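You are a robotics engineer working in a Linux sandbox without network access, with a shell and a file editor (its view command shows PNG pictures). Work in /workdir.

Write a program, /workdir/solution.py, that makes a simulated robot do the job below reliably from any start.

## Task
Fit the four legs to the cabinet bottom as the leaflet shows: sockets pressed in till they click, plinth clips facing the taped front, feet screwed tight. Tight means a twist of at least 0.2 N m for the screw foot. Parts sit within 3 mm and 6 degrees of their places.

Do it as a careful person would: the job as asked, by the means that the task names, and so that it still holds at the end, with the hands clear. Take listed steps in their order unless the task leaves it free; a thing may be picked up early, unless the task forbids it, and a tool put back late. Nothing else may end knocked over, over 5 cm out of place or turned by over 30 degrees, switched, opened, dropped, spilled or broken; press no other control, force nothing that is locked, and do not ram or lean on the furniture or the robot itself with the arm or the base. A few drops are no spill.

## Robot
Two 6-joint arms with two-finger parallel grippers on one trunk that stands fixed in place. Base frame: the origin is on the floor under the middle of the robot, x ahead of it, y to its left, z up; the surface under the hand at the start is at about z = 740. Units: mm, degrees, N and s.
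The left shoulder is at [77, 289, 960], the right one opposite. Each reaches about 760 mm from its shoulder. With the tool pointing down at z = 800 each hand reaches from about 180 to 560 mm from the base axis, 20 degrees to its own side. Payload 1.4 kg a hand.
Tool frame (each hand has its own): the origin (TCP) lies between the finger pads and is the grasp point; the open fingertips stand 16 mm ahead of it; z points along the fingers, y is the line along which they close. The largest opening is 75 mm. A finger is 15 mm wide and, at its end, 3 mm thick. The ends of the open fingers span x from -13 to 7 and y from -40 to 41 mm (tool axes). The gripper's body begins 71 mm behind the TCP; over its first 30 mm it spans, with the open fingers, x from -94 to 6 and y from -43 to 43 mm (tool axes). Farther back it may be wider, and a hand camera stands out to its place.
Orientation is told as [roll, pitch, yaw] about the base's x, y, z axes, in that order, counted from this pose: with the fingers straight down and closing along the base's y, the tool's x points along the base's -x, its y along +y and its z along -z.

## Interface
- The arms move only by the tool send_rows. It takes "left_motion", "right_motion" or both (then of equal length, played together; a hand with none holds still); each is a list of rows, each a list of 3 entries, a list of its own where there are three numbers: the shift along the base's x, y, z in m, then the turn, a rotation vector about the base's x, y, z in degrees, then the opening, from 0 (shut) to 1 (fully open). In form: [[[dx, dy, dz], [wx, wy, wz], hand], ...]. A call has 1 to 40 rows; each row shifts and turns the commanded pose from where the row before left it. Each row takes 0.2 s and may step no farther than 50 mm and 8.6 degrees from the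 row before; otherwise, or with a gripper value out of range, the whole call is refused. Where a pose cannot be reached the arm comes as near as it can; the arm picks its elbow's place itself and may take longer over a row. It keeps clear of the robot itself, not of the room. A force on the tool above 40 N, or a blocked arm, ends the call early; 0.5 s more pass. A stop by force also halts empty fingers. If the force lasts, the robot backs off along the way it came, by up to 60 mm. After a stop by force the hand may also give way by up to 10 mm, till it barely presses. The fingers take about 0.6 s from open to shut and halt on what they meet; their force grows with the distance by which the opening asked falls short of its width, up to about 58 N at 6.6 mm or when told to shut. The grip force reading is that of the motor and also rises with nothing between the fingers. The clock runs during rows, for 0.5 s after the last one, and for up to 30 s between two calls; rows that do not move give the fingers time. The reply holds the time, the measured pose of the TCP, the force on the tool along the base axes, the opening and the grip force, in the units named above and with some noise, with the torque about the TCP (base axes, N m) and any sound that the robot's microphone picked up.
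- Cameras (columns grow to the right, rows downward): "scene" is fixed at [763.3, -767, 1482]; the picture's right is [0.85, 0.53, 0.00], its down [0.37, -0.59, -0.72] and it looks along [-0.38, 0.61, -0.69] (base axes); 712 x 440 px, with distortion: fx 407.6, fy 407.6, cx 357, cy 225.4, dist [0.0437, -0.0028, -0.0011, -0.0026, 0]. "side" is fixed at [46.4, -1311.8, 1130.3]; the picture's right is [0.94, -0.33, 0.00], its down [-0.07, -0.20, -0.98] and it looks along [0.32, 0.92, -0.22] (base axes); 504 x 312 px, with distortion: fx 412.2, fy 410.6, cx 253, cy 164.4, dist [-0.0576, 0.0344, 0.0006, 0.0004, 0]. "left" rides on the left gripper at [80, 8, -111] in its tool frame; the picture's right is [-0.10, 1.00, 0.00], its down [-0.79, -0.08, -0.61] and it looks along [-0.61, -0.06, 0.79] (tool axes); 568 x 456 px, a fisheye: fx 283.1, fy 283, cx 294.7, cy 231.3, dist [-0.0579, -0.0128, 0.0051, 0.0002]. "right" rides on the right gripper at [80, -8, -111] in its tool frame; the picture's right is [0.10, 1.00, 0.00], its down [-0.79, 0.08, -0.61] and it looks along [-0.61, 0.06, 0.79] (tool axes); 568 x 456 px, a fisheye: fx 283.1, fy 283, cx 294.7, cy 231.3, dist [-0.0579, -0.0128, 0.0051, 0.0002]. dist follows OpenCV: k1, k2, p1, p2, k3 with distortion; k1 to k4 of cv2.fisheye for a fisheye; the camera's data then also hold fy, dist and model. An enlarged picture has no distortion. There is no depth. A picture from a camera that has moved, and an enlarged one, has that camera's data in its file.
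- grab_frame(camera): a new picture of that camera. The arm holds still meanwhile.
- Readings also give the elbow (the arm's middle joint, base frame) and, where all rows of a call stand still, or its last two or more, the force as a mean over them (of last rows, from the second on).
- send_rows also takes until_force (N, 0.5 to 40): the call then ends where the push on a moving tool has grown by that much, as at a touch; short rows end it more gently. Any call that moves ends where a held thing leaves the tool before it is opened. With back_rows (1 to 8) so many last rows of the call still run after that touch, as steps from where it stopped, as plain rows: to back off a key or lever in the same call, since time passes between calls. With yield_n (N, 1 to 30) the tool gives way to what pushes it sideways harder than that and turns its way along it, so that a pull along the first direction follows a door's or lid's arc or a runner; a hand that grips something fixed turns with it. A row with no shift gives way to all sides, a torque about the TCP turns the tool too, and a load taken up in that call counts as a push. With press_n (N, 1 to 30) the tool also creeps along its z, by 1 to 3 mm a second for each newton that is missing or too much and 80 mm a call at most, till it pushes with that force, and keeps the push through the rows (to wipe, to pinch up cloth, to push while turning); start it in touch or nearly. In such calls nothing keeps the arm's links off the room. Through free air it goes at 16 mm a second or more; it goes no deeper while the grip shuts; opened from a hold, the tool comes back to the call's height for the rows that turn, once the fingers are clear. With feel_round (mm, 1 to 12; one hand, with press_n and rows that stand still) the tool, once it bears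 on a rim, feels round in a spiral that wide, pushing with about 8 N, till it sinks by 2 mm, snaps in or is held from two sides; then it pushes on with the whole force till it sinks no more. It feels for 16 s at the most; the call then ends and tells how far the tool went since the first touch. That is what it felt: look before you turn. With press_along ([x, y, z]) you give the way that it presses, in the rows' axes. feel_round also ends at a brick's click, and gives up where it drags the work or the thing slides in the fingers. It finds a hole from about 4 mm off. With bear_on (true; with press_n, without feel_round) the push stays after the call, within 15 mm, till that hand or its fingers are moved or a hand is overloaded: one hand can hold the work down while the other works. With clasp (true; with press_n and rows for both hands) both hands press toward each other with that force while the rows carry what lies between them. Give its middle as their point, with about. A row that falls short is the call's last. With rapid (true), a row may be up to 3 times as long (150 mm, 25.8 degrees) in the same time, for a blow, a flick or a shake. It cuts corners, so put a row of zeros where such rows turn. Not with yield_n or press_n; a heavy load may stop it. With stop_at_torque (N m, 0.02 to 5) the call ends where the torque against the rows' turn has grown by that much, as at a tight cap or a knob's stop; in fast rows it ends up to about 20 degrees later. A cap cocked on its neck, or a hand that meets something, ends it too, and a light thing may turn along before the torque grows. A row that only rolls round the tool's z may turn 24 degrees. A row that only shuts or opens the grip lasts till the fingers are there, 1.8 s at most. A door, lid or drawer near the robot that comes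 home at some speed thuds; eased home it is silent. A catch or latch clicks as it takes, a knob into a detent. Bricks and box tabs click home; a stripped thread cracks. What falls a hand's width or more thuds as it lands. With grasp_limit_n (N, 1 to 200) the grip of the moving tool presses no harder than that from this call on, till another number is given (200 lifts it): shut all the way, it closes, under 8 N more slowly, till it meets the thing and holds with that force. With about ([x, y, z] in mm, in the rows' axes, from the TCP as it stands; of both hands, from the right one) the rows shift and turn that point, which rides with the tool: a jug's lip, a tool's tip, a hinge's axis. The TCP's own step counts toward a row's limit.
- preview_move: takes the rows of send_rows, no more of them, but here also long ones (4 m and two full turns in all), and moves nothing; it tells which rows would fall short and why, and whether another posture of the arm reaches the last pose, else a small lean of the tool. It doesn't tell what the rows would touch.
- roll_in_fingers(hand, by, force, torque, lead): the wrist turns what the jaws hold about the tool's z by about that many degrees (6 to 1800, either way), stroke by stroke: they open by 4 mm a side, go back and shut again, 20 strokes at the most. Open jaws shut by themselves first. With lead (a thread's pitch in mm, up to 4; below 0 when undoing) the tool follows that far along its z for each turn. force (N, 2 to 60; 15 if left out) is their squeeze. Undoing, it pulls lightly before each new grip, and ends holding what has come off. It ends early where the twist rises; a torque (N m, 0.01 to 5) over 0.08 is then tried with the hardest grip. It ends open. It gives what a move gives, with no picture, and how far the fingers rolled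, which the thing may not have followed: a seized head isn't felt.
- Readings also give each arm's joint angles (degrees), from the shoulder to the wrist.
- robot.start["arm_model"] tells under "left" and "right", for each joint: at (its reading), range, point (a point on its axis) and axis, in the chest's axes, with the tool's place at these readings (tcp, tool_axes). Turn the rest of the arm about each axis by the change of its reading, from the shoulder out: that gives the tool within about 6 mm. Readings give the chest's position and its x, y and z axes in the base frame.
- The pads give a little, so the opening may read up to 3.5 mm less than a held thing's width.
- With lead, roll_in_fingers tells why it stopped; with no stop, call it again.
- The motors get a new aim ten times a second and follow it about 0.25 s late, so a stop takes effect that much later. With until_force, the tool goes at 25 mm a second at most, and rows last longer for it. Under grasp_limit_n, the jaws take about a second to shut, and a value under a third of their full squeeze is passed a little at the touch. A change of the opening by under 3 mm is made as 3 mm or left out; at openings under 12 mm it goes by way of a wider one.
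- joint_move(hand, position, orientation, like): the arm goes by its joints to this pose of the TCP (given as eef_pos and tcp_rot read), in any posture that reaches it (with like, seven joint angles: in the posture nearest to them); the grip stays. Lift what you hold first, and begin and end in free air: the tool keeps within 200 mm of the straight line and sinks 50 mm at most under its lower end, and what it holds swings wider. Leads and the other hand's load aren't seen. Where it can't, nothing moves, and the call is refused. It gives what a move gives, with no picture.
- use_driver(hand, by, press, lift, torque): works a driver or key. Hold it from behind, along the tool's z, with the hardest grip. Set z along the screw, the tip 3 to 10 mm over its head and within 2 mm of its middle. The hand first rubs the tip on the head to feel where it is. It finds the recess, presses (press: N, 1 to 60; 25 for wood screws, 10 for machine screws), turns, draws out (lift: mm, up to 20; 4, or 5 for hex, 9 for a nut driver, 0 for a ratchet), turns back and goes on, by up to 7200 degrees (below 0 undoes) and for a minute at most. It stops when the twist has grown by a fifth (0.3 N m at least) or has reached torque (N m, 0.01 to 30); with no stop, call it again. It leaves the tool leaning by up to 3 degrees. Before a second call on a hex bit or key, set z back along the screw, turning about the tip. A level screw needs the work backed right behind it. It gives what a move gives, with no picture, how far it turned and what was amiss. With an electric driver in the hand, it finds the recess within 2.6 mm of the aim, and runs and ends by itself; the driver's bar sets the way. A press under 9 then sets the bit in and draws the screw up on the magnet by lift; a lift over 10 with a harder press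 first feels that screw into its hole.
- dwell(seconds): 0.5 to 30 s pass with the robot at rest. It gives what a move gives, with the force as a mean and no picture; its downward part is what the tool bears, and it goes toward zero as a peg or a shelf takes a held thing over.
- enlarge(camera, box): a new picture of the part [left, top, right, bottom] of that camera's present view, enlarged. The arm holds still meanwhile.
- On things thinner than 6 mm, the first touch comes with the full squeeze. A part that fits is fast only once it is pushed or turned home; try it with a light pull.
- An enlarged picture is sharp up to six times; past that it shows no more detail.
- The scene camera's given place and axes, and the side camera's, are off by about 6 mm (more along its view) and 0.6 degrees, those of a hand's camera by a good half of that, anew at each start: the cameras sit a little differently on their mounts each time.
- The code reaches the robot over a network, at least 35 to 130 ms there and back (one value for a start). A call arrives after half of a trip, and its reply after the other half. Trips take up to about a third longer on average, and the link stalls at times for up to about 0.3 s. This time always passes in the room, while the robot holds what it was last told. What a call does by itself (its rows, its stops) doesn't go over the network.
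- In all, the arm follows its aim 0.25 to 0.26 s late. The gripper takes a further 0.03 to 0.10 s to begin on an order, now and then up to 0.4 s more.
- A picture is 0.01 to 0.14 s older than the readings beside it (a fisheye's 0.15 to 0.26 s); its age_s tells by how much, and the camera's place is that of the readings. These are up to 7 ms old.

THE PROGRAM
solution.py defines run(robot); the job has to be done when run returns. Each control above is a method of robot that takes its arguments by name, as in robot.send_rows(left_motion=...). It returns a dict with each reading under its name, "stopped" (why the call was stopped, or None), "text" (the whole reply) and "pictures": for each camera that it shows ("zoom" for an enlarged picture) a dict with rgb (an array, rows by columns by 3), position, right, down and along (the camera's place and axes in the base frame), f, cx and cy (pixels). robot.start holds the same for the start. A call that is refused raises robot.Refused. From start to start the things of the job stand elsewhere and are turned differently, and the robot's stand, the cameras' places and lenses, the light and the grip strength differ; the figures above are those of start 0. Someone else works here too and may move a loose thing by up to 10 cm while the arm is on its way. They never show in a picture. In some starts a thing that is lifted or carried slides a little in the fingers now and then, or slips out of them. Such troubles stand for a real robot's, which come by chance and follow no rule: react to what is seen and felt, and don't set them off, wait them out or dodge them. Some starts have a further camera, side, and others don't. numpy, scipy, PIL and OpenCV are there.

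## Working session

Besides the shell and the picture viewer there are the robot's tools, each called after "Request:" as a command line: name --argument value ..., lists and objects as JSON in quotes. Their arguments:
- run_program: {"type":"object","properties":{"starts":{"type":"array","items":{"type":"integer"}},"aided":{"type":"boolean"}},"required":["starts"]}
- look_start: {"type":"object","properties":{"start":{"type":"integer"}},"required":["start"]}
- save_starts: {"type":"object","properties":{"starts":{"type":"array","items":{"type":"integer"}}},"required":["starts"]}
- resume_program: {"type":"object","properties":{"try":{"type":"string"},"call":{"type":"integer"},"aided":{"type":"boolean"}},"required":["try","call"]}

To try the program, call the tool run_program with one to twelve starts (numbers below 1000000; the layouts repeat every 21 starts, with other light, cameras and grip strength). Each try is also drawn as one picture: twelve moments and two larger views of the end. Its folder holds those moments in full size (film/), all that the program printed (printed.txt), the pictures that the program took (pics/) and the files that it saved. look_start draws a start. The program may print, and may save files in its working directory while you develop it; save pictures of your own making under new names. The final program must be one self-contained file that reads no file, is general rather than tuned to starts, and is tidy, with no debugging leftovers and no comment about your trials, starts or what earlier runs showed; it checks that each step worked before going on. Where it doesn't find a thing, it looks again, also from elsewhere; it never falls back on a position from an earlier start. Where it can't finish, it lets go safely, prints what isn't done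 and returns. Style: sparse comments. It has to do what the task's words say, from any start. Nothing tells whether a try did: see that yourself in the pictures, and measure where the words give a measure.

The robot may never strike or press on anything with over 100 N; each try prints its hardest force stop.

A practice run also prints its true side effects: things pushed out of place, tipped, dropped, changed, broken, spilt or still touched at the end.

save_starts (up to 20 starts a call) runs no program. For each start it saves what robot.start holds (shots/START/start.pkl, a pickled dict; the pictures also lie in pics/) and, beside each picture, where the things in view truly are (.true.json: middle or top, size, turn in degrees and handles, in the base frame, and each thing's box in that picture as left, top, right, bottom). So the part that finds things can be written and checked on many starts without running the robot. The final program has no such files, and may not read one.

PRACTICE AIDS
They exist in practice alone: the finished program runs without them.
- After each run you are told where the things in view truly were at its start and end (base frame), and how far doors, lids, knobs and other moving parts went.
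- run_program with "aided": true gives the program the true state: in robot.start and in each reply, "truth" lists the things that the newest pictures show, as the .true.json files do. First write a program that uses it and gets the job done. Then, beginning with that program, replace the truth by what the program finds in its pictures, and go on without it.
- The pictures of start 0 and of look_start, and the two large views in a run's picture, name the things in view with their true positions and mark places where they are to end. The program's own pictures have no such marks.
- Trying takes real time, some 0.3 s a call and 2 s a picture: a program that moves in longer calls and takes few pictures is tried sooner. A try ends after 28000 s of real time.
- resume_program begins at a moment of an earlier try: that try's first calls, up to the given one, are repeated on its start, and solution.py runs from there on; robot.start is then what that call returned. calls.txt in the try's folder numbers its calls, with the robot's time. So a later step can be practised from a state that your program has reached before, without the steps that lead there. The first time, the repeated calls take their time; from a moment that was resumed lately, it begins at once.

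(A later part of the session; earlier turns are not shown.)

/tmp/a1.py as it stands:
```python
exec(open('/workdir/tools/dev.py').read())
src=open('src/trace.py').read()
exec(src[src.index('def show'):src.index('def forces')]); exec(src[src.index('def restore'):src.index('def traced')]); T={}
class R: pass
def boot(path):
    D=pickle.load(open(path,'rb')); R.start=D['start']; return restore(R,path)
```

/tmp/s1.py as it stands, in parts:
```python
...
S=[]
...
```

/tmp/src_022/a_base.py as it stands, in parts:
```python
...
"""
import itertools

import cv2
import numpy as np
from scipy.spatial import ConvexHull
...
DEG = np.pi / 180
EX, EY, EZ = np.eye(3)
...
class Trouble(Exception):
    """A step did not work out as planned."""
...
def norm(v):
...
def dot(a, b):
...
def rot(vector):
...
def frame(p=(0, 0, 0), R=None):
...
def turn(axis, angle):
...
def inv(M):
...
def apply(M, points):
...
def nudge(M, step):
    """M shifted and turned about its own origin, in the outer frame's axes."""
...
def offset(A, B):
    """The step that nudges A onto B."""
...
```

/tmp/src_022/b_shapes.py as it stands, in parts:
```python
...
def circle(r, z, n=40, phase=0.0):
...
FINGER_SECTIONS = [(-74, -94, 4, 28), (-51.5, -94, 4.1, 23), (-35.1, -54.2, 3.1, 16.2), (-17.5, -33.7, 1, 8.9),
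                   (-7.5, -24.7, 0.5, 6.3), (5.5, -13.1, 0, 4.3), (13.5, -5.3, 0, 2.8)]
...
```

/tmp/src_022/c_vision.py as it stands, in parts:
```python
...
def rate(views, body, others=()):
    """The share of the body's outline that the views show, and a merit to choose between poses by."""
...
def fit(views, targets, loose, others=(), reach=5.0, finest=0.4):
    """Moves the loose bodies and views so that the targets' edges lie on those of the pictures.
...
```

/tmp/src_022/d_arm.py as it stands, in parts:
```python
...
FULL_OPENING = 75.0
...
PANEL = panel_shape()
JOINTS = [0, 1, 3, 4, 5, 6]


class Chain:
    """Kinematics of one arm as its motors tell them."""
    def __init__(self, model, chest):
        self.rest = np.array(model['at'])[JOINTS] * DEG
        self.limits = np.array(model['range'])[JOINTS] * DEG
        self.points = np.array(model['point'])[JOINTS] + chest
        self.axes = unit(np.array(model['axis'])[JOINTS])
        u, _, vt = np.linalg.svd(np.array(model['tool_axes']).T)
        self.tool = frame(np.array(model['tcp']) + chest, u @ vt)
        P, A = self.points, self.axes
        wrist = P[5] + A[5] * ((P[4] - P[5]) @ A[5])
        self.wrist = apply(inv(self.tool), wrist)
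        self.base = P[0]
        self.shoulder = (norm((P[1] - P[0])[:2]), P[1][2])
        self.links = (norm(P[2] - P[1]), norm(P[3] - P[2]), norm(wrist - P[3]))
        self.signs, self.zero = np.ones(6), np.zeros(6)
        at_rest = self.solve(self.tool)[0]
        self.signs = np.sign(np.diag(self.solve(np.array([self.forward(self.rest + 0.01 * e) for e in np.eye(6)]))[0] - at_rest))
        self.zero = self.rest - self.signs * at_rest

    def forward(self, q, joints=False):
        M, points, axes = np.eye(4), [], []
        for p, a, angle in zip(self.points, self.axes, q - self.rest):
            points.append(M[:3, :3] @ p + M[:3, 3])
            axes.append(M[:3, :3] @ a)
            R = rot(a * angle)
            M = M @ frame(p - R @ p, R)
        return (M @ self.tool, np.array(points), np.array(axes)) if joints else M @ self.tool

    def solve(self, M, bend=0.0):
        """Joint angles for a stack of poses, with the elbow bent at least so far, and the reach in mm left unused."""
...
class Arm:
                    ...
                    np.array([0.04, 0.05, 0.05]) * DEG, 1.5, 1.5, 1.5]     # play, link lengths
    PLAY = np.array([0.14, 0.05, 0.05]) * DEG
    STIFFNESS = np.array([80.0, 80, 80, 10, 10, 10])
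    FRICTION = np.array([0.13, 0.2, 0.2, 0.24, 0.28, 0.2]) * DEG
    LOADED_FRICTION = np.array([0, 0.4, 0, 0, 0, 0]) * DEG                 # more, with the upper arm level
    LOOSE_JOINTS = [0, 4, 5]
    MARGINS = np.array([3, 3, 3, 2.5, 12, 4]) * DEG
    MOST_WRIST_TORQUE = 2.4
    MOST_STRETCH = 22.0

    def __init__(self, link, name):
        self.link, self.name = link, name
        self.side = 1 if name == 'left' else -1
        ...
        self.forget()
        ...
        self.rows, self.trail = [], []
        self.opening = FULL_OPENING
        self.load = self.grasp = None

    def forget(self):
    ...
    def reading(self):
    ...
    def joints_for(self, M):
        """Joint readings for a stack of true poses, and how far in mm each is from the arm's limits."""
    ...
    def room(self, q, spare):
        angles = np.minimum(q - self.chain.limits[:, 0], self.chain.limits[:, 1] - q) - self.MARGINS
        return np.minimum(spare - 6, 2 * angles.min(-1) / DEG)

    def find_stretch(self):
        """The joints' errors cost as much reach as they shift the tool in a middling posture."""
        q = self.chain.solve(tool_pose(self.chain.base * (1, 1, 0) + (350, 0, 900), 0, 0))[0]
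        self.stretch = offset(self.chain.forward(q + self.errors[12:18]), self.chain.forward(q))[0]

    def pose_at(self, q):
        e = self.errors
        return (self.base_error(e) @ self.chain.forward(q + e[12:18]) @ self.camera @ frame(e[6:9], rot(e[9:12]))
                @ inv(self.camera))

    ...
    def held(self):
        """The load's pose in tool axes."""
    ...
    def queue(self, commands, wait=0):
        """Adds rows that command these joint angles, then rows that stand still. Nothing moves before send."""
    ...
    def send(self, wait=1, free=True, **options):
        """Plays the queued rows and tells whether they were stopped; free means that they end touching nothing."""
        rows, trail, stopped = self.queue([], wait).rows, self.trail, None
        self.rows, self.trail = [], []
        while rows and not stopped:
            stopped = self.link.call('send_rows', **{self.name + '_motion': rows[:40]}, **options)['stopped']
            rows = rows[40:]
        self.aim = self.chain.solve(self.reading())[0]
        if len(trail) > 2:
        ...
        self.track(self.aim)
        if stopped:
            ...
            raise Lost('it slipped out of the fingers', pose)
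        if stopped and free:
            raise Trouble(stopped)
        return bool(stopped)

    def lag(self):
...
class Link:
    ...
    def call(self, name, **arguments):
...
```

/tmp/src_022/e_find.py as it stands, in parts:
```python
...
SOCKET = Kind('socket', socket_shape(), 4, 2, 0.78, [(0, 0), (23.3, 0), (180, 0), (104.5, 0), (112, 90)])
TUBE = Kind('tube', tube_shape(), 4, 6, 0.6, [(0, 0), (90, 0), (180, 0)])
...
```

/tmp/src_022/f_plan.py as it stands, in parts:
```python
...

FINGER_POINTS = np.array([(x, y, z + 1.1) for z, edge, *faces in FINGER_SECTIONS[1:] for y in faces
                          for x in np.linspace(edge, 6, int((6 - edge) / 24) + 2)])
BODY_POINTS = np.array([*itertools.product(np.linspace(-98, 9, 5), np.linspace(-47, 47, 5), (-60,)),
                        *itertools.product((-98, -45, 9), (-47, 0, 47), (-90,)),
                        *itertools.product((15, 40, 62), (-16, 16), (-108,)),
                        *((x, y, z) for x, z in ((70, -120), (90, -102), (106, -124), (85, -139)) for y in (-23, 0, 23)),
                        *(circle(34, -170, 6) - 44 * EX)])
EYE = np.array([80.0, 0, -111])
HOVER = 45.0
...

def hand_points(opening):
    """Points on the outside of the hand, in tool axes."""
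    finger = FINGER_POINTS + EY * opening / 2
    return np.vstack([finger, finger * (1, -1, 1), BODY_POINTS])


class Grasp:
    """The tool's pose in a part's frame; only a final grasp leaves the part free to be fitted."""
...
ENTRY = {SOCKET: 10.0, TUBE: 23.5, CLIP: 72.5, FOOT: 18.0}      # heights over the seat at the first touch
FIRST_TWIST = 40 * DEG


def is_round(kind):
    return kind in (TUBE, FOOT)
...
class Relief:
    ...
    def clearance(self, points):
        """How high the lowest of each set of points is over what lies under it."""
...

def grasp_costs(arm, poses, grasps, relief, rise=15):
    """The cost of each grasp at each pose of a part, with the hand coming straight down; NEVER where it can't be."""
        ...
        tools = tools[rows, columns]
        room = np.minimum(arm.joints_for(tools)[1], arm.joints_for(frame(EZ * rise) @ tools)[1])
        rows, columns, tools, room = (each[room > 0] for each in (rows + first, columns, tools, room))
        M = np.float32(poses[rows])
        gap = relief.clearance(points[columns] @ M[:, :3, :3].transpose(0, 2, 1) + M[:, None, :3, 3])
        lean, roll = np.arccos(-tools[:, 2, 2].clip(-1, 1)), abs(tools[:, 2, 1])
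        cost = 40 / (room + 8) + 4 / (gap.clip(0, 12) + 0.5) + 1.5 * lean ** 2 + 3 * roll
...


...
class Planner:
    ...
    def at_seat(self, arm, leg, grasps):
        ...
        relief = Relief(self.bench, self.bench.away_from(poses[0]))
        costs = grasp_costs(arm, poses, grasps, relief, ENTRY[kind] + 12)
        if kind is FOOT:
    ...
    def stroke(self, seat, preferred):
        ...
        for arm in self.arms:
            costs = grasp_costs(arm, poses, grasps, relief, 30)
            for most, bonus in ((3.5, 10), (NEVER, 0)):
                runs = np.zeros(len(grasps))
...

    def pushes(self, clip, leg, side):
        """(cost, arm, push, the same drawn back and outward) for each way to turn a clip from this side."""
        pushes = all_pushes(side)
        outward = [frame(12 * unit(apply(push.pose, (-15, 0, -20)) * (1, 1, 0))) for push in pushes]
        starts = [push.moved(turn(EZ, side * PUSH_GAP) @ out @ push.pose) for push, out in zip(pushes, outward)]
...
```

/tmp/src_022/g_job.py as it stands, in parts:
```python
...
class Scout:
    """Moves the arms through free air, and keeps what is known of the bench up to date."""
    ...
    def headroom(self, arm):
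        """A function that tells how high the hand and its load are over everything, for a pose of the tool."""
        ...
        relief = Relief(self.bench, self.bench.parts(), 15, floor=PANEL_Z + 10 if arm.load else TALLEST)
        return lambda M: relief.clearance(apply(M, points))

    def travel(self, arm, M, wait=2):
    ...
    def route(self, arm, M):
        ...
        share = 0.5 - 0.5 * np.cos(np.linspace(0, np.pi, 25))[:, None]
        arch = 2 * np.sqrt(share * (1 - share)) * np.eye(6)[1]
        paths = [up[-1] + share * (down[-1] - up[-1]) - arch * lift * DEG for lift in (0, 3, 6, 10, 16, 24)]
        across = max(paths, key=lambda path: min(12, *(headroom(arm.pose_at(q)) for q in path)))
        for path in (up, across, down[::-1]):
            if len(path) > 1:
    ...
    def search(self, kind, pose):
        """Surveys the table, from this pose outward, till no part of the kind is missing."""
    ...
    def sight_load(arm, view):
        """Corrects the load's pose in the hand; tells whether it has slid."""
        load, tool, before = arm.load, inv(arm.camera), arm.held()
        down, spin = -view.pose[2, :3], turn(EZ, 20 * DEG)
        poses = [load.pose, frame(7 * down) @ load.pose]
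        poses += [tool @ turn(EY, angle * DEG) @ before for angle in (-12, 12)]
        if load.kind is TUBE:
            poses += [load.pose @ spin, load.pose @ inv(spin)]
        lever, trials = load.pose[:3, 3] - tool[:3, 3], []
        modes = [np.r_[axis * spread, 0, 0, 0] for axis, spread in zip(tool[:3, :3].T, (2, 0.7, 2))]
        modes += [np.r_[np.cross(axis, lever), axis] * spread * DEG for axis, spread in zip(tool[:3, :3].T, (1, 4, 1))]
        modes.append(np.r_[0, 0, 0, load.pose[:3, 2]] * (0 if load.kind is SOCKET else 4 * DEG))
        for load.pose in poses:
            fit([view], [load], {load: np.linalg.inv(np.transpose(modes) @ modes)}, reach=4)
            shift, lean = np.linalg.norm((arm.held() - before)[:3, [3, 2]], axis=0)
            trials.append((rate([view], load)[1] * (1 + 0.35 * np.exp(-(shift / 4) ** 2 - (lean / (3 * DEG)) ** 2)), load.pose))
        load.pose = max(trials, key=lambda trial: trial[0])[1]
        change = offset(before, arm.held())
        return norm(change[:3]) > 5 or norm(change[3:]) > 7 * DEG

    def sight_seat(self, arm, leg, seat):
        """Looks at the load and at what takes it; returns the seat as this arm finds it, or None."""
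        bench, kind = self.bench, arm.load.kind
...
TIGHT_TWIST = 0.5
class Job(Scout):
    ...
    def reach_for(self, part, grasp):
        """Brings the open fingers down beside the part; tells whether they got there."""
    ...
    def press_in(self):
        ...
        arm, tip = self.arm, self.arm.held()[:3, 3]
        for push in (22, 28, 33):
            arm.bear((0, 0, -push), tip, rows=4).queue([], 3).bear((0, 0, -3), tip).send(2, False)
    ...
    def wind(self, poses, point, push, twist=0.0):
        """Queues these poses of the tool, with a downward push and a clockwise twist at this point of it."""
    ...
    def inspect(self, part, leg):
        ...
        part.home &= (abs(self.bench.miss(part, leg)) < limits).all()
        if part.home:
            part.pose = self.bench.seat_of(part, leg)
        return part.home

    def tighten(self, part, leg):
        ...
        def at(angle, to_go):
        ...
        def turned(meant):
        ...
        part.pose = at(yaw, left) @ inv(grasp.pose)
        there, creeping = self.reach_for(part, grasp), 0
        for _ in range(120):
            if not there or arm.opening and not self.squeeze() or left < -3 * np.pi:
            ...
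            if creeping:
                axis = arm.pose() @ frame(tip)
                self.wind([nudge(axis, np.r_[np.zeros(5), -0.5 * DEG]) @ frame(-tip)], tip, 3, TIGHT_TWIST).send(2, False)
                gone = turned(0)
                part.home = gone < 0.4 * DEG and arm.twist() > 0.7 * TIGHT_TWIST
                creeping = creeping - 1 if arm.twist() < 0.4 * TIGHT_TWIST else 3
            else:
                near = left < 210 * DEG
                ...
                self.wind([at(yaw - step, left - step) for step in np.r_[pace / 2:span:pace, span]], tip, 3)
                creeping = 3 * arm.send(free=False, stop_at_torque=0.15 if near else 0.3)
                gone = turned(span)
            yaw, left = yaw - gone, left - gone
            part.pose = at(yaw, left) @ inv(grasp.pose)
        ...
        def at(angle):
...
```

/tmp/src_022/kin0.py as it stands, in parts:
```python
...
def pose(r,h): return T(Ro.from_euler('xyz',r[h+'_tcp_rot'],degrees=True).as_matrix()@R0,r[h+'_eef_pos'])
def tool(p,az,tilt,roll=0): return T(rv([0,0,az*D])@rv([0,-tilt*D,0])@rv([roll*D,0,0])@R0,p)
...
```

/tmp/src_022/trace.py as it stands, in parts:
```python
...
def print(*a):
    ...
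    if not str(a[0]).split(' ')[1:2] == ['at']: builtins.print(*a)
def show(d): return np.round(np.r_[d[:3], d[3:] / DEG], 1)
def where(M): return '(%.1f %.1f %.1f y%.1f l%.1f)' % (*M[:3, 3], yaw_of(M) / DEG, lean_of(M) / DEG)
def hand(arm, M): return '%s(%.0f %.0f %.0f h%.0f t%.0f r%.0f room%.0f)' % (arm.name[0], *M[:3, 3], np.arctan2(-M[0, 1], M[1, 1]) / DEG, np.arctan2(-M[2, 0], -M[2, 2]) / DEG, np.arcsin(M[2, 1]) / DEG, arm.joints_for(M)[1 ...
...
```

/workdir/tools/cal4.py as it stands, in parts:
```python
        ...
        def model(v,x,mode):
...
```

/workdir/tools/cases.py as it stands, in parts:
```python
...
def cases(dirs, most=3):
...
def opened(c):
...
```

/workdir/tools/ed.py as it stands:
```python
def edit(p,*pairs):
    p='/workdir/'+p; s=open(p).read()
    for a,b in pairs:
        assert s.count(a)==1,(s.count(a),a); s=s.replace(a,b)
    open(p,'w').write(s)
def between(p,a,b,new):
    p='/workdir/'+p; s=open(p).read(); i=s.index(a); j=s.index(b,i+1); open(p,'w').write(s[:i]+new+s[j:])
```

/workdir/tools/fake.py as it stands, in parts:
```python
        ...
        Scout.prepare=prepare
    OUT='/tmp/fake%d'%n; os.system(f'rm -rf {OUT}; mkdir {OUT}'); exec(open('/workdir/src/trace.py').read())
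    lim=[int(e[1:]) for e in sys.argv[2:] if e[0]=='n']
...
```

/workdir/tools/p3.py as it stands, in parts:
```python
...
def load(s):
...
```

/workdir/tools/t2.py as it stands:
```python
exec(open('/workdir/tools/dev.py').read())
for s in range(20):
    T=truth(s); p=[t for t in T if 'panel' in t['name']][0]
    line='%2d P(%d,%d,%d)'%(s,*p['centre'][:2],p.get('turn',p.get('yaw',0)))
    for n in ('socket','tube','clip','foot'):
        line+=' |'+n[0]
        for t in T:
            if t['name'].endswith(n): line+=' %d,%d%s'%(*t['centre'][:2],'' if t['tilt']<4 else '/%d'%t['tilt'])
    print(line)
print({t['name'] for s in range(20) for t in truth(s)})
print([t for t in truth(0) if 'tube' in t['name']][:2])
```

```bash
cd /workdir && cat /tmp/t2.py; python3 /tmp/t2.py 022 | head -60; awk '/== foot/{f=1} f' runs/022_start30/dev.txt | head -70
```

```text
import pickle,sys,glob,numpy as np
for d in sorted(glob.glob('runs/%s_start*'%sys.argv[1])):
    try: log=pickle.load(open(d+'/log.pkl','rb'))
    except Exception as e: continue
    out={}
    for c,name,k,r in log:
        tr=r.get('truth')
        if not tr: continue
        tr=tr if isinstance(tr,list) else tr.get('things',[])
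        P=[t for t in tr if t['name']=='bottom panel']
        for s in [t for t in tr if t['name']=='leg socket' and t['centre'][2]<769]:
            near=lambda n:[t for t in tr if t['name']==n and np.linalg.norm(np.array(t['centre'][:2])-s['centre'][:2])<8]
            f,t=near('screw foot'),near('leg tube')
            if f and t and f[0]['centre'][2]<865:
                key=(round(s['centre'][0]/90),round(s['centre'][1]/90))
                key=next((q for q in out if np.linalg.norm(np.array(q)-s['centre'][:2])<30),tuple(s['centre'][:2]))
                out[key]='x%d z%d t%d%d%d d(%d %d)'%(s['centre'][0],s['centre'][2],s['tilt'],t[0]['tilt'],f[0]['tilt'],*(np.array(f[0]['centre'][:2])-s['centre'][:2]))
    print(d[5:],' | '.join(out.values()))
022_start21 x553 z767 t000 d(-1 0) | x534 z767 t000 d(-1 0) | x369 z767 t000 d(1 0) | x351 z767 t000 d(0 0)
022_start22 x573 z767 t000 d(0 0) | x558 z767 t000 d(0 0) | x365 z767 t000 d(0 1) | x351 z767 t000 d(0 0)
022_start23 x615 z767 t000 d(0 0) | x589 z767 t000 d(0 1) | x433 z767 t000 d(0 0) | x407 z767 t000 d(0 1)
022_start26 x618 z768 t111 d(-2 1) | x567 z767 t000 d(0 0) | x418 z767 t000 d(0 0) | x367 z767 t111 d(0 1)
022_start29 x595 z767 t000 d(0 0) | x567 z767 t000 d(-1 0) | x413 z767 t000 d(0 0) | x384 z767 t000 d(0 0)
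022_start30 x637 z768 t000 d(-1 1) | x597 z767 t000 d(0 0) | x434 z767 t000 d(0 1) | x394 z767 t111 d(0 1)
022_start31 x545 z767 t000 d(0 0) | x527 z767 t000 d(0 0) | x338 z767 t000 d(0 0) | x320 z767 t000 d(0 0)
022_start32 x610 z767 t000 d(0 0) | x599 z767 t111 d(-1 0) | x402 z767 t000 d(1 0) | x392 z767 t000 d(0 0)
022_start33 x600 z767 t000 d(0 0) | x573 z768 t111 d(0 2) | x394 z767 t000 d(0 0) | x368 z767 t000 d(0 0)
022_start35 x481 z767 t000 d(1 0) | x480 z767 t000 d(0 0) | x274 z767 t000 d(-1 0) | x272 z767 t000 d(0 0)
022_start37 x598 z767 t000 d(-1 1) | x572 z767 t111 d(1 0) | x392 z767 t000 d(0 0) | x366 z767 t000 d(0 0)
022_start40 x516 z767 t000 d(-1 0) | x510 z767 t000 d(0 0) | x332 z767 t000 d(1 0) | x326 z767 t000 d(0 0)
 282  537 == foot (92, -104) real 1494
 282  537  choose (350.1 -314.9 747.2 y7.1 l0.5) l(349 -313 786 h-68 t55 r0 room32) w57 cpu 0.9
 285  550  loose [-1.8 -0.1  2.2  0.   0.7 -3.3] 0.79 TRUE d[ 3.6 10.9 -0.4] y44.0 t0
 285  550  choose (348.4 -314.9 749.4 y3.8 l0.2) l(348 -313 788 h-71 t55 r-0 room31) w57 cpu 0.2
 288  554  reach True [-0.1  0.3 -0.3  0.1 -0.  -0. ]
 289  556  squeeze True F[-1.5  1.8  0.6] T-0.03 w56.3
 290  557  dest (True, True, '(648.4 99.3 840.0 y76.0 l0.0)', 'l(646 99 877 h1 t55 r-0 room75)') cpu 0.0
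 292  562  load False [-0.   0.3  0.9 -1.3 -0.4 -0.8] 0.86 TRUE d[-8.8 18.9  0.2] y116.0 t1
 292  562  seat [-1.8  1.8  0.2  0.   0.   0. ] 0.85 [-1.2  1.7  0.2 -0.1 -0.3  0.3]
 297  568  sink True [ 0.1  0.5 22.2 -0.  -0.2 -0.1] -> [-0.2 -0.4 15.5 -0.1 -0.1  0.2] calls 1 F[-1.   0.9  1.5] T-0.04 w56.3
 298  571  release (93.4 -101.2 95.8 y-39.3 l0.5) F[-3.2  0.3  3.1] T0.11 w56.3
 300  574  fitted True [-2.3  1.6 16.4 -0.3  0.1 -0.4] 0.91 TRUE d[-9.1 19.  -0.4] y76.0 t0
 300  574  stroke l(647 99 878 h31 t60 r0 room30) span 95
 302  578  fitted True [-3.   1.5 16.  -0.4  0.2 -0. ] 0.88 TRUE d[-8.5 19.   0. ] y76.0 t0
 305  583  reach True [-0.5 -1.5 -3.6 -0.   0.3 -0.7]
 306  584  squeeze True F[-1.1  0.1  2.1] T0.00 w55.0
 307  589    turn 13 [ -2.6 -94.2] F[-2.2 -0.8  1.2] T0.07 w55.0
 308  594    turn 19 [ 1.7 94.7] F[-3.   1.8 -0.6] T-0.04 w55.4
 308  594  squeeze True F[-3.   1.8 -0.6] T-0.04 w55.4
 309  598    turn 13 [ -2.5 -94.7] F[-2.1 -0.3  2.6] T0.05 w55.4
 310  604    turn 19 [ 3.2 94.6] F[-2.2  1.1 -0.1] T-0.03 w56.1
 310  604  squeeze True F[-2.2  1.1 -0.1] T-0.03 w56.1
 311  609    turn 13 [ -2.9 -95.1] F[-3.3 -0.7  2.5] T0.04 w56.1
 312  614    turn 19 [ 0.5 95.2] F[-4.6  2.5  1. ] T-0.02 w56.3
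 312  614  squeeze True F[-4.6  2.5  1. ] T-0.02 w56.3
 313  619    turn 13 [ -2.2 -94.7] F[-3.2 -0.3  2.2] T0.06 w56.3
 314  624    turn 19 [ 1.6 94.7] F[-1.5  1.3  0.6] T-0.02 w56.5
 314  624  squeeze True F[-1.5  1.3  0.6] T-0.02 w56.5
 315  628    turn 13 [ -2.5 -94.6] F[-2.5 -0.1  1.8] T0.06 w56.5
 316  633    turn 19 [ 1.4 94.6] F[-1.9  1.   2.3] T0.03 w56.5
 316  633  squeeze True F[-1.9  1.   2.3] T0.03 w56.5
 317  638    turn 13 [ -3. -95.] F[-10.6   0.8   3.2] T0.14 w56.5
 318  643    turn 19 [ 1.2 95. ] F[ 0.2 -0.1  0.4] T-0.01 w55.9
 318  643  squeeze True F[ 0.2 -0.1  0.4] T-0.01 w55.9
 319  647    turn 13 [ -2.2 -95. ] F[4.  0.3 2. ] T-0.02 w55.9
 320  652    turn 19 [ 0.8 95.1] F[ 1.8 -0.9  1.4] T-0.02 w55.2
 320  652  squeeze True F[ 1.8 -0.9  1.4] T-0.02 w55.2
 321  656    turn 13 [ -2.7 -94.9] F[-6.7  0.1  1.8] T0.05 w55.2
 322  662    turn 20 [ 1.5 94.7] F[-1.7  1.9 -0.1] T0.02 w55.0
 322  662  squeeze True F[-1.7  1.9 -0.1] T0.02 w55.0
 323  666    turn 13 [ -2.8 -94.5] F[-3.1 -1.5  2.5] T0.05 w55.0
 324  671    turn 20 [ 2.4 94.7] F[ 2.  -0.8  0.6] T-0.03 w55.7
 324  671  squeeze True F[ 2.  -0.8  0.6] T-0.03 w55.7
 325  676    turn 13 [ -2.8 -94.6] F[-2.5 -0.1  2.1] T0.07 w55.7
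 326  681    turn 20 [ 2.1 94.5] F[-2.9  1.9  0.1] T0.00 w56.1
 326  681  squeeze True F[-2.9  1.9  0.1] T0.00 w56.1
 327  686    turn 13 [ -2.5 -94.6] F[-3.1  0.3  2.2] T0.05 w56.1
 328  691    turn 19 [ 0.4 94.9] F[-1.7  0.9 -1.7] T0.01 w56.5
 328  691  squeeze True F[-1.7  0.9 -1.7] T0.01 w56.5
 329  695    turn 13 [ -2.9 -94.8] F[-7.2 -0.2  3.3] T0.04 w56.5
 330  701    turn 20 [ 2.  94.5] F[ 1.  -0.8  1.6] T-0.01 w56.5
 330  701  squeeze True F[ 1.  -0.8  1.6] T-0.01 w56.5
 331  705    turn 13 [ -2.8 -94.4] F[-6.5 -0.2  3.1] T0.11 w56.5
 332  710    turn 20 [ 0.5 94.4] F[-2.1  2.5 -0.6] T0.00 w56.1
 332  710  squeeze True F[-2.1  2.5 -0.6] T0.00 w56.1
 333  724    turn 33 [ -2.3 -94.5] F[-3.6 -0.4  3.5] T0.07 w56.1
 334  729    turn 20 [ 2.6 94.5] F[-1.1  0.9  0.5] T-0.04 w55.7
 334  729  squeeze True F[-1.1  0.9  0.5] T-0.04 w55.7
 335  737    ! stopped in row 23 (left hand): the torque grew by the amount asked; the commanded pose is  
 335  737    turn 33 [ -0.9 -65.1] F[ 2.  -0.2  0.5] T-0.04 w55.7
 336  738    turn 1 [-2.2 -2.4] F[-2.1  0.2  4.2] T0.12 w55.7
 337  739    turn 1 [ 0.2 -2.1] F[1.4 0.3 4.3] T0.15 w55.7
 338  740    turn 1 [ 0.  -1.8] F[0.5 0.4 4.8] T0.19 w55.7
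 339  743    turn 9 [  0.6 -22.2] F[-1.5 -1.6  1.2] T0.36 w55.7
 340  748    turn 20 [ 3.1 94.2] F[-2.7  1.9  0.6] T0.01 w56.1
 340  748  squeeze True F[-2.7  1.9  0.6] T0.01 w56.1
 341  750    ! stopped in row 5 (left hand): the torque grew by the amount asked; the commanded pose is n 
 341  750    turn 33 [ 0.5 -7.6] F[-4.3  0.9 -1.1] T0.46 w56.1
 342  751    turn 1 [-1.4 -1.3] F[-0.7 -0.3  0.9] T0.75 w56.1
 343  752    turn 1 [-0.2 -0.6] F[-0.9 -0.1  1.6] T0.81 w56.1
```

```bash
cd /workdir && cat > /tmp/s6.py <<'EOF'
import glob,pickle,numpy as np
exec(open('/tmp/a1.py').read())
for d in sorted(glob.glob('runs/022_start*')):
    f=sorted(glob.glob(d+'/state*.pkl'))[0]
    D=pickle.load(open(f,'rb')); s=D['start']
    job=boot(f)
    print(d, s['chest position'], [a.chain.base for a in job.arms])
EOF
python3 /tmp/s6.py; grep -n "def send_rows" -A45 tools/fake.py | head -90
```

```text
runs/022_start21 [0.0, -0.0, 959.9] [array([ 60., 300., 919.]), array([  60., -300.,  919.])]
runs/022_start22 [-0.0, 0.2, 960.1] [array([ 60. , 300.2, 919.2]), array([  60. , -299.8,  919.2])]
runs/022_start23 [-0.2, 0.1, 960.1] [array([ 59.8, 300.1, 919.2]), array([  59.8, -299.9,  919.2])]
runs/022_start26 [0.1, -0.0, 960.2] [array([ 60.1, 300. , 919.3]), array([  60.1, -300. ,  919.3])]
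runs/022_start29 [-0.0, -0.0, 960.1] [array([ 60. , 300. , 919.2]), array([  60. , -300. ,  919.2])]
runs/022_start30 [0.1, -0.1, 959.9] [array([ 60.1, 299.9, 919. ]), array([  60.1, -300.1,  919. ])]
runs/022_start31 [-0.1, 0.0, 960.0] [array([ 59.9, 300. , 919.1]), array([  59.9, -300. ,  919.1])]
runs/022_start32 [-0.1, -0.1, 960.1] [array([ 59.9, 299.9, 919.2]), array([  59.9, -300.1,  919.2])]
runs/022_start33 [-0.1, -0.2, 960.0] [array([ 59.9, 299.8, 919.1]), array([  59.9, -300.2,  919.1])]
runs/022_start35 [-0.0, 0.2, 960.0] [array([ 60. , 300.2, 919.1]), array([  60. , -299.8,  919.1])]
runs/022_start37 [-0.1, -0.2, 960.1] [array([ 59.9, 299.8, 919.2]), array([  59.9, -300.2,  919.2])]
runs/022_start40 [-0.0, -0.0, 959.9] [array([ 60., 300., 919.]), array([  60., -300.,  919.])]
85:    def send_rows(s,left_motion=None,right_motion=None,until_force=None,stop_at_torque=None):
86-        h='left' if left_motion else 'right'; a=s.A[h]; rows=left_motion or right_motion; assert 1<=len(rows)<=40
87-        for d,w,g in rows:
88-            if norm(d)>.05 or norm(w)>8.6 or not 0<=g<=1: raise Refused('row')
89-        tw0=a.tw; stopped=None
90-        for d,w,g in rows:
91-            s.t+=.2; a.cmd=nudge(a.cmd,np.r_[np.array(d)*1000,np.array(w)*DEG]); q,spare=a.chain.solve(a.cmd)
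92-            if spare<-1 and not a.part or (q<a.chain.limits[:,0]-.01).any() or (q>a.chain.limits[:,1]+.01).any(): s.warn('reach',h,spare,q/DEG)
93-            F=np.zeros(6); p=a.part; old=a.now; want=q
94-            q=a.q+np.sign(q-a.q)*np.maximum(0,abs(q-a.q)-a.FRICTION-a.LOADED_FRICTION*abs(np.sin(q[1]))); a.tw=0
95-            if p is not None:
96-                point=a.held_[:3,3]; was=p.pose
97-                for it in range(6):
98-                    a.now=a.chain.forward(q); p.pose=s.tool(a)@a.held_; J=a.jacobian(q,point); J[:3]/=1000; Cm=J@np.diag(1/a.STIFFNESS)@J.T
99-                    seat=p.leg; e=np.zeros(6); e[2]=(s.floor(p,F[2])-p.pose[2,3])/1000; act=[2] if e[2]>0 or F[2]>0 else []
100-                    if p.leg: e[:2]=(apply(s.panel.pose,(*p.leg,0))-p.pose[:3,3])[:2]/1000; act+=[0,1,3,4]; e[3:5]=np.cross(p.pose[:3,2],EZ)[:2]
101-                    elif act: e[:2]=(was[:2,3]-p.pose[:2,3])/1000; e[3:5]=np.cross(p.pose[:3,2],was[:3,2])[:2]; act+=[0,1,3,4]
102-                    dy=wrap(yaw_of(was)-yaw_of(p.pose))
103-                    if p.leg and p.kind is FOOT and (PITCH*(p.screw+dy)>15.5 or F[5]>0): e[5]=p.screw+dy-15.5/PITCH; act+=[5]
104-                    if act:
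105-                        dF=np.zeros(6); dF[act]=np.linalg.solve(Cm[np.ix_(act,act)],e[act]); F+=dF; q=q+J.T@dF/a.STIFFNESS
106-                a.now=a.chain.forward(q); p.pose=s.tool(a)@a.held_
107-                if p.leg and p.kind is FOOT: p.screw=max(0,p.screw+wrap(yaw_of(was)-yaw_of(p.pose))); a.tw=F[5]; p.most=max(getattr(p,'most',0),F[5])
108-                if F[2]>40 or norm(F[:2])>12: s.warn('force',F)
109-                if not p.leg and p.pose[2,3]>was[2,3]+2 and p.pose[2,3]>860 and s.events.get(s.lifts)=='slip':
110-                    del s.events[s.lifts]; print('  ** slip'); a.part=None; p.pose=level(*p.middle()[:2],800,1.)@p.kind.rests[1]; s.drop(p); a.w=0; stopped='the thing left the tool'
111-                if not p.leg and p.pose[2,3]>860 and s.events.get(s.lifts)=='slide':
112-                    del s.events[s.lifts]; print('  ** slide'); a.held_=frame((0,0,3))@turn(EY,9*DEG)@a.held_
113-            a.now=a.chain.forward(q); a.track(q); tool=s.tool(a)
114-            if not a.part and g>0 and s.events.get(s.lifts)=='move':
115-                for p in s.parts:
116-                    if not p.leg and norm(p.middle()-tool[:3,3])<85 and s.lifts in s.events:
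117-                        for _ in range(99):
118-                            M=nudge(p.pose,np.r_[s.rng.uniform(-70,70,2),0,0,0,.6])
119-                            if norm(M[:2,3]-p.pose[:2,3])>45 and all(norm(M[:2,3]-o.pose[:2,3])>80 for o in s.parts if o is not p) and norm(M[:2,3]-s.panel.pose[:2,3])>230: p.pose=M; s.drop(p); break
120-                        del s.events[s.lifts]; print('  ** moved',p.kind.name)
121-            if s.events.get(s.lifts)=='panel' and a.part:
122-                del s.events[s.lifts]; ch=nudge(s.panel.pose,np.r_[-25,30,0,0,0,.1])@inv(s.panel.pose); print('  ** panel moved')
123-                for b in [s.panel]+[p for p in s.parts if p.leg]: b.pose=ch@b.pose
124-            if g*75>a.w+1:
125-                s.t+=.4; a.w=g*75
126-                if a.part: s.drop(a.part); a.part=None
127-            elif g*75<a.w-1 and not a.part:
128-                s.t+=.4; wide=a.w; a.w=g*75
129-                for p in s.parts:
130-                    X=apply(inv(tool)@p.pose,p.shape.points); m=(abs(X[:,0]+3)<12)&(X[:,2]>-25)&(X[:,2]<14)&(abs(X[:,1])<wide/2+1)
```

```bash
cd /workdir && cat > /tmp/e1.py <<'EOF'
exec(open('/workdir/tools/ed.py').read())
edit('src/a_base.py', ("import itertools\n\n", "import itertools\nimport re\n\n"))
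pts = '''FINGER_POINTS = np.array([(x, y, z + 1.1) for z, edge, *faces in FINGER_SECTIONS[1:] for y in faces
                          for x in np.linspace(edge, 6, int((6 - edge) / 24) + 2)])
BODY_POINTS = np.array([*itertools.product(np.linspace(-98, 9, 5), np.linspace(-47, 47, 5), (-60,)),
                        *itertools.product((-98, -45, 9), (-47, 0, 47), (-90,)),
                        *itertools.product((15, 40, 62), (-16, 16), (-108,)),
                        *((x, y, z) for x, z in ((70, -120), (90, -102), (106, -124), (85, -139)) for y in (-23, 0, 23)),
                        *(circle(34, -170, 6) - 44 * EX)])
'''
fn = '''def hand_points(opening):
    """Points on the outside of the hand, in tool axes."""
    finger = FINGER_POINTS + EY * opening / 2
    return np.vstack([finger, finger * (1, -1, 1), BODY_POINTS])


'''
edit('src/f_plan.py', (pts, ''), (fn, ''),
 ("def grasp_costs(arm, poses, grasps, relief, rise=15):", "def grasp_costs(arm, poses, grasps, relief, rise=15, push=0):"),
 ("""        room = np.minimum(arm.joints_for(tools)[1], arm.joints_for(frame(EZ * rise) @ tools)[1])
        rows, columns, tools, room = (each[room > 0] for each in (rows + first, columns, tools, room))
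""", """        q, room = arm.joints_for(tools)
        room = np.minimum(room, arm.joints_for(frame(EZ * rise) @ tools)[1])
        rows, columns, tools, q, room = (each[room > 0] for each in (rows + first, columns, tools, q, room))
"""),
 ("""        lean, roll = np.arccos(""", """        near = tools[:, 0, 3] < 420
        gap[near] = np.minimum(gap[near], arm.body_gap(q[near], push))
        lean, roll = np.arccos("""),
 ("costs = grasp_costs(arm, poses, grasps, relief, ENTRY[kind] + 12)", "costs = grasp_costs(arm, poses, grasps, relief, ENTRY[kind] + 12, PRESSES[-1] if kind is SOCKET else 8)"),
 ("costs = grasp_costs(arm, poses, grasps, relief, 30)\n", "costs = grasp_costs(arm, poses, grasps, relief, 30, FOOT_PUSH)\n"),
 ("FIRST_TWIST = 40 * DEG\n", "FIRST_TWIST = 40 * DEG\nPRESSES = (22, 28, 33)\nFOOT_PUSH = 12\n"),
 ("[1:]\n\n\n    def pushes", "[1:]\n\n    def pushes"),
)
edit('src/d_arm.py', ("JOINTS = [0, 1, 3, 4, 5, 6]\n\n\n", "JOINTS = [0, 1, 3, 4, 5, 6]\n" + pts + "\n\n" + fn),
 ("""        u, _, vt = np.linalg.svd(np.array(model['tool_axes']).T)
""", """        self.screws = [np.r_[np.cross(np.c_[np.eye(3), -p], -a, axis=0), np.zeros((1, 4))]
                       for p, a in zip(self.points, self.axes)]
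        u, _, vt = np.linalg.svd(np.array(model['tool_axes']).T)
"""),
 ("""        M, points, axes = np.eye(4), [], []
        for p, a, angle in zip(self.points, self.axes, q - self.rest):
            points.append(M[:3, :3] @ p + M[:3, 3])
            axes.append(M[:3, :3] @ a)
            R = rot(a * angle)
            M = M @ frame(p - R @ p, R)
        return (M @ self.tool, np.array(points), np.array(axes)) if joints else M @ self.tool
""", """        \"\"\"The tool's pose for a stack of joint angles, and if asked for, each joint's point and axis.\"\"\"
        angles = (q - self.rest)[..., None, None]
        links = np.eye(4) + np.sin(angles) * self.screws + (1 - np.cos(angles)) * (self.screws @ self.screws)
        links = list(itertools.accumulate(np.moveaxis(links, -3, 0), np.matmul))
        M = links[-1] @ self.tool
        if not joints:
            return M
        links = np.stack(links, -3)[..., :3, :]
        return M, dot(links[..., :3], self.points[:, None]) + links[..., 3], dot(links[..., :3], self.axes[:, None])
"""),
 ("self.screws = [np.r_[np.cross(np.c_[np.eye(3), -p], -a, axis=0), np.zeros((1, 4))]\n                       for p, a in zip(self.points, self.axes)]",
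  "self.screws = np.zeros((6, 4, 4))\n        self.screws[:, :3] = [np.cross(a, np.c_[np.eye(3), -p], axis=0) for p, a in zip(self.points, self.axes)]"),
 ("""        return np.minimum(spare - 6, 2 * angles.min(-1) / DEG)
""", """        return np.minimum(spare - 6, 2 * angles.min(-1) / DEG)

    def body_gap(self, q, push=0):
        \"\"\"How far the hand is commanded clear of the robot's beam and shoulders, with a downward push of so many N.\"\"\"
        if push:
            M, P, A = self.chain.forward(q, True)
            q = q - push / 1000 * np.cross(A, M[..., None, :3, 3] - P)[..., 2] / self.STIFFNESS
        M = np.float32(self.chain.forward(q))
        x, y, z = np.moveaxis(M[..., :3, :3] @ self.OUTLINE + M[..., :3, 3:], -2, 0)
        return np.minimum(np.maximum(x - 179, z - 877), np.hypot(x - 60, abs(y) - 300) - 83).min(-1) - self.caution
"""),
 ("    MOST_STRETCH = 22.0\n", "    MOST_STRETCH = 22.0\n    OUTLINE = np.float32(hand_points(56).T)\n"),
 ("        self.opening = FULL_OPENING\n        self.load = self.grasp = None\n", "        self.opening, self.caution = FULL_OPENING, 0\n        self.load = self.grasp = None\n"),
 ("""        rows, trail, stopped = self.queue([], wait).rows, self.trail, None
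        self.rows, self.trail = [], []
        while rows and not stopped:
            stopped = self.link.call('send_rows', **{self.name + '_motion': rows[:40]}, **options)['stopped']
            rows = rows[40:]
""", """        rows, trail, stopped, short = self.queue([], wait).rows, self.trail, None, None
        self.rows, self.trail = [], []
        while rows and not (stopped or short):
            reply = self.link.call('send_rows', **{self.name + '_motion': rows[:40]}, **options)
            reports = ' '.join(str(value) for key, value in reply.items() if 'out of reach' in key)
            stopped, short = reply['stopped'], re.search(r'row (\\d+): (.*); short by ([\\d.]+) mm', reports)
            rows = rows[int(short[1]) - 1 if short else 40:]
        if short:
            self.take_back(rows, float(short[3]))
            self.caution += 4 * ('body' in short[2] and self.caution < 16)
"""),
 ("""        if stopped and free:
            raise Trouble(stopped)
        return bool(stopped)
""", """        if free and (stopped or short):
            raise Trouble(stopped or short[2])
        return bool(stopped or short)

    def take_back(self, rows, short):
        \"\"\"Takes rows that were not played out of the command; the first of them fell short by so many mm.\"\"\"
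        steps = np.array([np.r_[np.multiply(shift, 1000), np.multiply(turned, DEG)] for shift, turned, _ in rows])
        steps[0] *= min(1, short / (norm(steps[0, :3]) + 1e-6))
        M = self.chain.forward(self.command)
        for step in steps[::-1]:
            M = nudge(M, -step)
        self.command = self.chain.solve(M)[0]
"""),
)
edit('src/g_job.py',
 ("        return lambda M: relief.clearance(apply(M, points))\n", "        return lambda M: min(relief.clearance(apply(M, points)), 14 + arm.body_gap(arm.joints_for(M)[0]))\n"),
 ("""        arch = 2 * np.sqrt(share * (1 - share)) * np.eye(6)[1]
        paths = [up[-1] + share * (down[-1] - up[-1]) - arch * lift * DEG for lift in (0, 3, 6, 10, 16, 24)]
        across = max(paths, key=lambda path: min(12, *(headroom(arm.pose_at(q)) for q in path)))
""", """        arch, across = 2 * np.sqrt(share * (1 - share)), []
        for lift in (0, 3, 6, 10, 16, 24):
            path = up[-1] + share * (down[-1] - up[-1]) - arch * lift * DEG * np.eye(6)[1]
            across.append((min(headroom(arm.pose_at(q)) - 12 * height for q, (height,) in zip(path, arch)), path))
            if across[-1][0] >= 12:
                break
        across = max(across, key=lambda option: option[0])[1]
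"""),
 ("for push in (22, 28, 33):", "for push in PRESSES:"),
)
EOF
python3 /tmp/e1.py && ./mk.sh && cat > /tmp/s7.py <<'EOF'
import glob,time
exec(open('/tmp/a1.py').read())
job=boot(sorted(glob.glob('runs/022_start35/state*.pkl'))[0]); arm=job.arms[0]; c=arm.chain
def old(self,q):
    M, points, axes = np.eye(4), [], []
    for p, a, angle in zip(self.points, self.axes, q - self.rest):
        points.append(M[:3, :3] @ p + M[:3, 3]); axes.append(M[:3, :3] @ a)
        R = rot(a * angle); M = M @ frame(p - R @ p, R)
    return M @ self.tool, np.array(points), np.array(axes)
q=np.random.default_rng(0).uniform(-1,1,(5,6))
for a,b in zip(old(c,q[2]),c.forward(q[2],True)): print(abs(a-b).max())
for a,b in zip(old(c,q[2]),c.forward(q,True)): print(abs(a-b[2]).max())
for f in (lambda: old(c,q[2]), lambda: c.forward(q[2]), lambda: c.forward(q[2],True), lambda: arm.body_gap(q[2]), lambda: arm.body_gap(q[2],3)):
    t=time.time(); [f() for _ in range(1000)]; print('ms',time.time()-t)
print(arm.body_gap(q[:0],3), arm.body_gap(q,3))
# against the scan
exec(open('/tmp/s1.py').read().split('for s in S[:400]')[0].split('\n',1)[1])
g=[]
for s in S:
    a=job.arms[s[0]=='right']
    if s[7] and 'body' in s[7] and s[6]>5 and s[9]<0.5:
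        x=380-15*(s[6]-5)+s[8]; g.append(a.body_gap(a.chain.solve(frame((x-380,0,0))@s[1])[0]))
print(np.percentile(g,[0,10,50,90,99,100]))
for c_,pos,rt,F in ((134,(266,-62,791),None,0),): pass
log=pickle.load(open('runs/022_start35/log.pkl','rb'))
for n,nm,k,r in log:
    if n in (133,134,166,167,371):
        job.link.reply=r; q=arm.chain.solve(arm.reading())[0]; print(n,[round(float(arm.body_gap(q,p))) for p in (0,5,9,15,22,33)])
EOF
python3 /tmp/s7.py
```

```text
6.490381565527059e-10
4.736193659482524e-10
2.6724178425752143e-12
6.490381565527059e-10
4.736193659482524e-10
2.6724178425752143e-12
ms 0.11454319953918457
ms 0.01826763153076172
ms 0.029198408126831055
ms 0.0328066349029541
ms 0.08417987823486328
[] [139.75 187.28 300.72 228.26  22.7 ]
Counter({('stopped', 'left hand would fall short'): 304, ('stopped', 'right hand would fall short'): 304, ('stopped', 'every row is in reach'): 92})
Counter({"the arm would meet the robot's body": 568, 'none': 92, 'the arm would meet the other arm': 23, 'joint 6 at its end (1 is at the shoulder)': 13, 'joint 4 at its end (1 is at the shoulder)': 4})
[-106.23  -29.38  -12.12   -2.91   -1.49   -0.63]
133 [6, -5, -13, -22, -27, -46]
134 [4, -7, -15, -21, -26, -48]
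166 [0, -4, -8, -12, -16, -23]
167 [-2, -7, -10, -14, -17, -23]
371 [-14, -20, -25, -32, -40, -53]
```

```bash
cd /workdir && cat > /tmp/e2.py <<'EOF'
exec(open('/workdir/tools/ed.py').read())
edit('src/g_job.py',
 ("""        there, creeping = self.reach_for(part, grasp), 0
""", """        there, creeping, strained = self.reach_for(part, grasp), 0, 0
"""),
 ("""                axis = arm.pose() @ frame(tip)
                self.wind([nudge(axis, np.r_[np.zeros(5), -0.5 * DEG]) @ frame(-tip)], tip, 3, TIGHT_TWIST).send(2, False)
                gone = turned(0)
                part.home = gone < 0.4 * DEG and arm.twist() > 0.7 * TIGHT_TWIST
                creeping = creeping - 1 if arm.twist() < 0.4 * TIGHT_TWIST else 3
""", """                # Each step starts from the twist that the last one met, so that it grows gently.
                twist = np.clip(arm.twist(), 0, TIGHT_TWIST + 0.1)
                step = (1.5 if twist > 0.25 else 3) * DEG
                self.wind([at(yaw - step, left)], tip, FOOT_PUSH / 2, twist).send(2, False)
                gone = turned(0)
                strained += arm.twist() > 0.7 * TIGHT_TWIST
                part.home = arm.twist() > TIGHT_TWIST + 0.1 * max(0, gone / DEG) or strained > 30
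                creeping = 3 if arm.twist() > 0.15 else creeping - 1
"""),
 ("""                creeping = 3 * arm.send(free=False, stop_at_torque=0.15 if near else 0.3)
                gone = turned(span)
""", """                stopped = arm.send(free=False, stop_at_torque=0.15 if near else 0.3)
                gone, creeping = turned(span), 3 * (stopped or near and arm.twist() > 0.15)
"""),
 ("""            if part.home:
                break
            if yaw < last""", """            if part.home:
                self.wind([at(yaw, left)] * 4, tip, FOOT_PUSH)
                break
            if yaw < last"""),
 ("""        lever, trials = load.pose[:3, 3] - tool[:3, 3], []
""", """        lever, trials = load.pose[:3, 3] - tool[:3, 3], []
"""),
)
between('src/g_job.py', "        load, tool, before = arm.load, inv(arm.camera), arm.held()\n", "        change = offset(before, arm.held())", '''        load, tool, before = arm.load, inv(arm.camera), arm.held()
        down, trials = frame(-7 * view.pose[2, :3]), []
        spins = [turn(EZ, spin * DEG) for spin in ((-20, 20) if load.kind is TUBE else ())]
        near = [load.pose, down @ load.pose, *(load.pose @ spin for spin in spins)]
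        near += [tool @ turn(EY, angle * DEG) @ before for angle in (-12, 12)]
        far = [slide @ tool @ turn(EY, angle * DEG) @ before for angle in range(-45, 46, 10) for slide in (np.eye(4), down)]
        for poses in (near, far):
            for load.pose in poses:
                lever = load.pose[:3, 3] - tool[:3, 3]
                modes = [np.r_[axis * spread, 0, 0, 0] for axis, spread in zip(tool[:3, :3].T, (2, 0.7, 2))]
                modes += [np.r_[np.cross(axis, lever), axis] * spread * DEG for axis, spread in zip(tool[:3, :3].T, (1, 4, 1))]
                modes.append(np.r_[0, 0, 0, load.pose[:3, 2]] * (0 if load.kind is SOCKET else 4 * DEG))
                fit([view], [load], {load: np.linalg.inv(np.transpose(modes) @ modes)}, reach=4)
                shift, lean = np.linalg.norm((arm.held() - before)[:3, [3, 2]], axis=0)
                share, merit = rate([view], load)
                trials.append((merit * (1 + 0.35 * np.exp(-(shift / 4) ** 2 - (lean / (3 * DEG)) ** 2)), share, load.pose))
            _, share, load.pose = max(trials, key=lambda trial: trial[0])
            if share > 0.6:
                break
''')
EOF
python3 /tmp/e2.py && ./mk.sh && cat /tmp/b1.py && cat /tmp/t5.py | head -30
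```

```text
exec(open('/workdir/tools/dev.py').read()); exec(open('/workdir/tools/cases.py').read())
import sys
if len(sys.argv)>1: exec(open(sys.argv[1]).read())
C=cases(sorted(glob.glob('runs/016_start*')),2); rng=np.random.default_rng(0); R={}
for c in C:
    V,B,p=opened(c); others=B.bodies(p); start=p.pose
    if c['role']=='load':
        fit([V],[p],{p:slack(2,2,3,3)},(),4); pos=rate([V],p)[0]; negs=[]
    else:
        best=max(((lambda t:(fit([V],[t],{t:slack(4,3,2,8)},others,8),rate([V],t,others)[::-1],t)[1:])(Part(p.kind,M)) for M in look_alikes(p.kind,start)[:3]),key=lambda x:x[0][0]); pos=best[0][1]; good=best[1]; negs=[]
        for k in range(3):
            a=rng.uniform(0,6.28); t=Part(p.kind,frame(np.r_[np.cos(a),np.sin(a),0]*rng.uniform(22,45))@start)
            fit([V],[t],{t:slack(6,2,3,10)},others,8)
            if min(norm(t.middle()-q.middle()) for q in [good,*B.parts(p)] if q.kind is p.kind)>14: negs.append(rate([V],t,others)[0])
    r=R.setdefault((c['kind'].name,c['role']),([],[])); r[0].append((round(pos,2),c['d'].split('start')[1]+':%d'%c['n'])); r[1].extend(negs)
for k,(p,n) in sorted(R.items()): print('%-7s %-6s'%k,len(p),'med %.2f'%np.median([x[0] for x in p]),' '.join('%.2f(%s)'%x for x in sorted(p)[:5]),'| neg',len(n),np.round(np.sort(n)[::-1][:4],2), n and np.median(n).round(2))
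import re,glob,collections
D=collections.defaultdict(list); C=collections.defaultdict(list)
for f in sorted(glob.glob('runs/022_start*/dev.txt')):
    kind=None
    for l in open(f):
        m=re.search(r'== (\w+)',l)
        if m: kind=m[1]
        m=re.search(r' load (\w+) \[.*?\] ([\d.]+)',l)
        if m: D[kind].append(float(m[2]))
        m=re.search(r' sink (\w+) .* calls (\d+)',l)
        if m: C[kind].append(m[1][0]+m[2])
for k in D: print(k,sorted(D[k])[:14], collections.Counter(C[k]))
```

```bash
cd /workdir && cat tools/cases.py; cat > /tmp/s8.py <<'EOF'
exec(open('/workdir/tools/dev.py').read()); exec(open('/workdir/tools/cases.py').read())
import time,sys
src=open('src/trace.py').read(); exec(src[src.index('def show'):src.index('def where')])
np.set_printoptions(precision=1,suppress=True)
C=[c for c in cases(sorted(glob.glob('runs/0%s_start*'%sys.argv[1])),1) if c['role']=='load']
print(len(C))
for c in C:
    V,B,p=opened(c)
    class A:
        load=p; camera=c['camera']
        def held(s): return s.camera@p.pose
    a=A(); b=a.held(); t=time.time(); n=[0]; f0=fit
    def fit(*x,**k): n[0]+=1; return f0(*x,**k)
    r=Scout.sight_load(a,V); fit=f0
    sh=rate([V],p)[0]
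    if n[0]>6 or r: print(c['d'][5:],c['n'],p.kind.name,n[0],r,'%.2f'%sh,show(offset(b,a.held())),'%.1fs'%(time.time()-t))
EOF
```

```text
# cases(dirs) -> sightings recorded by the tracer, each with the truth in the bench frame
import re
def cases(dirs, most=3):
    out=[]
    for d in dirs:
        W=views(d); L={n:r for n,_,_,r in pickle.load(open(d+'/log.pkl','rb'))}; seen={}
        for line in open(d+'/dev.txt'):
            m=re.match(r'\s*(\d+)\s+\d+\s+(loose|fitted|load|seat) ',line)
            if not m or int(m[1]) not in W: continue
            n,role=int(m[1]),m[2]; V,B,load=unpack(W[n]); tr=L[n].get('truth') or []
            tr=tr if isinstance(tr,list) else tr.get('things',[])
            def off(p):
                uv,s=V.project(p.middle()[None]); return norm(uv[0]-V.size/2)
            if role=='load': part=load
            elif role=='seat':
                if load.kind is SOCKET: continue
                c=(V.pose@load.pose)[:2,3]; part=min([p for p in B.fitted.values() if p.kind is (SOCKET if load.kind is TUBE else TUBE)],key=lambda p:norm(p.pose[:2,3]-c))
            else: part=min(B.loose if role=='loose' else list(B.fitted.values())[-1:],key=off)
            key=(role,part.kind.name,tuple(np.round(V.placed(part)[:2,3]/25)))
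            seen[key]=seen.get(key,0)+1
            if seen[key]>most: continue
            out.append(dict(d=d,n=n,role=role,v=W[n],kind=part.kind,index=None if role=='load' else B.parts().index(part),truth=tr,line=line.strip()))
    return out
def opened(c):
    V,B,load=unpack(c['v']); part=load if c['index'] is None else B.parts()[c['index']]
    return V,B,part
```

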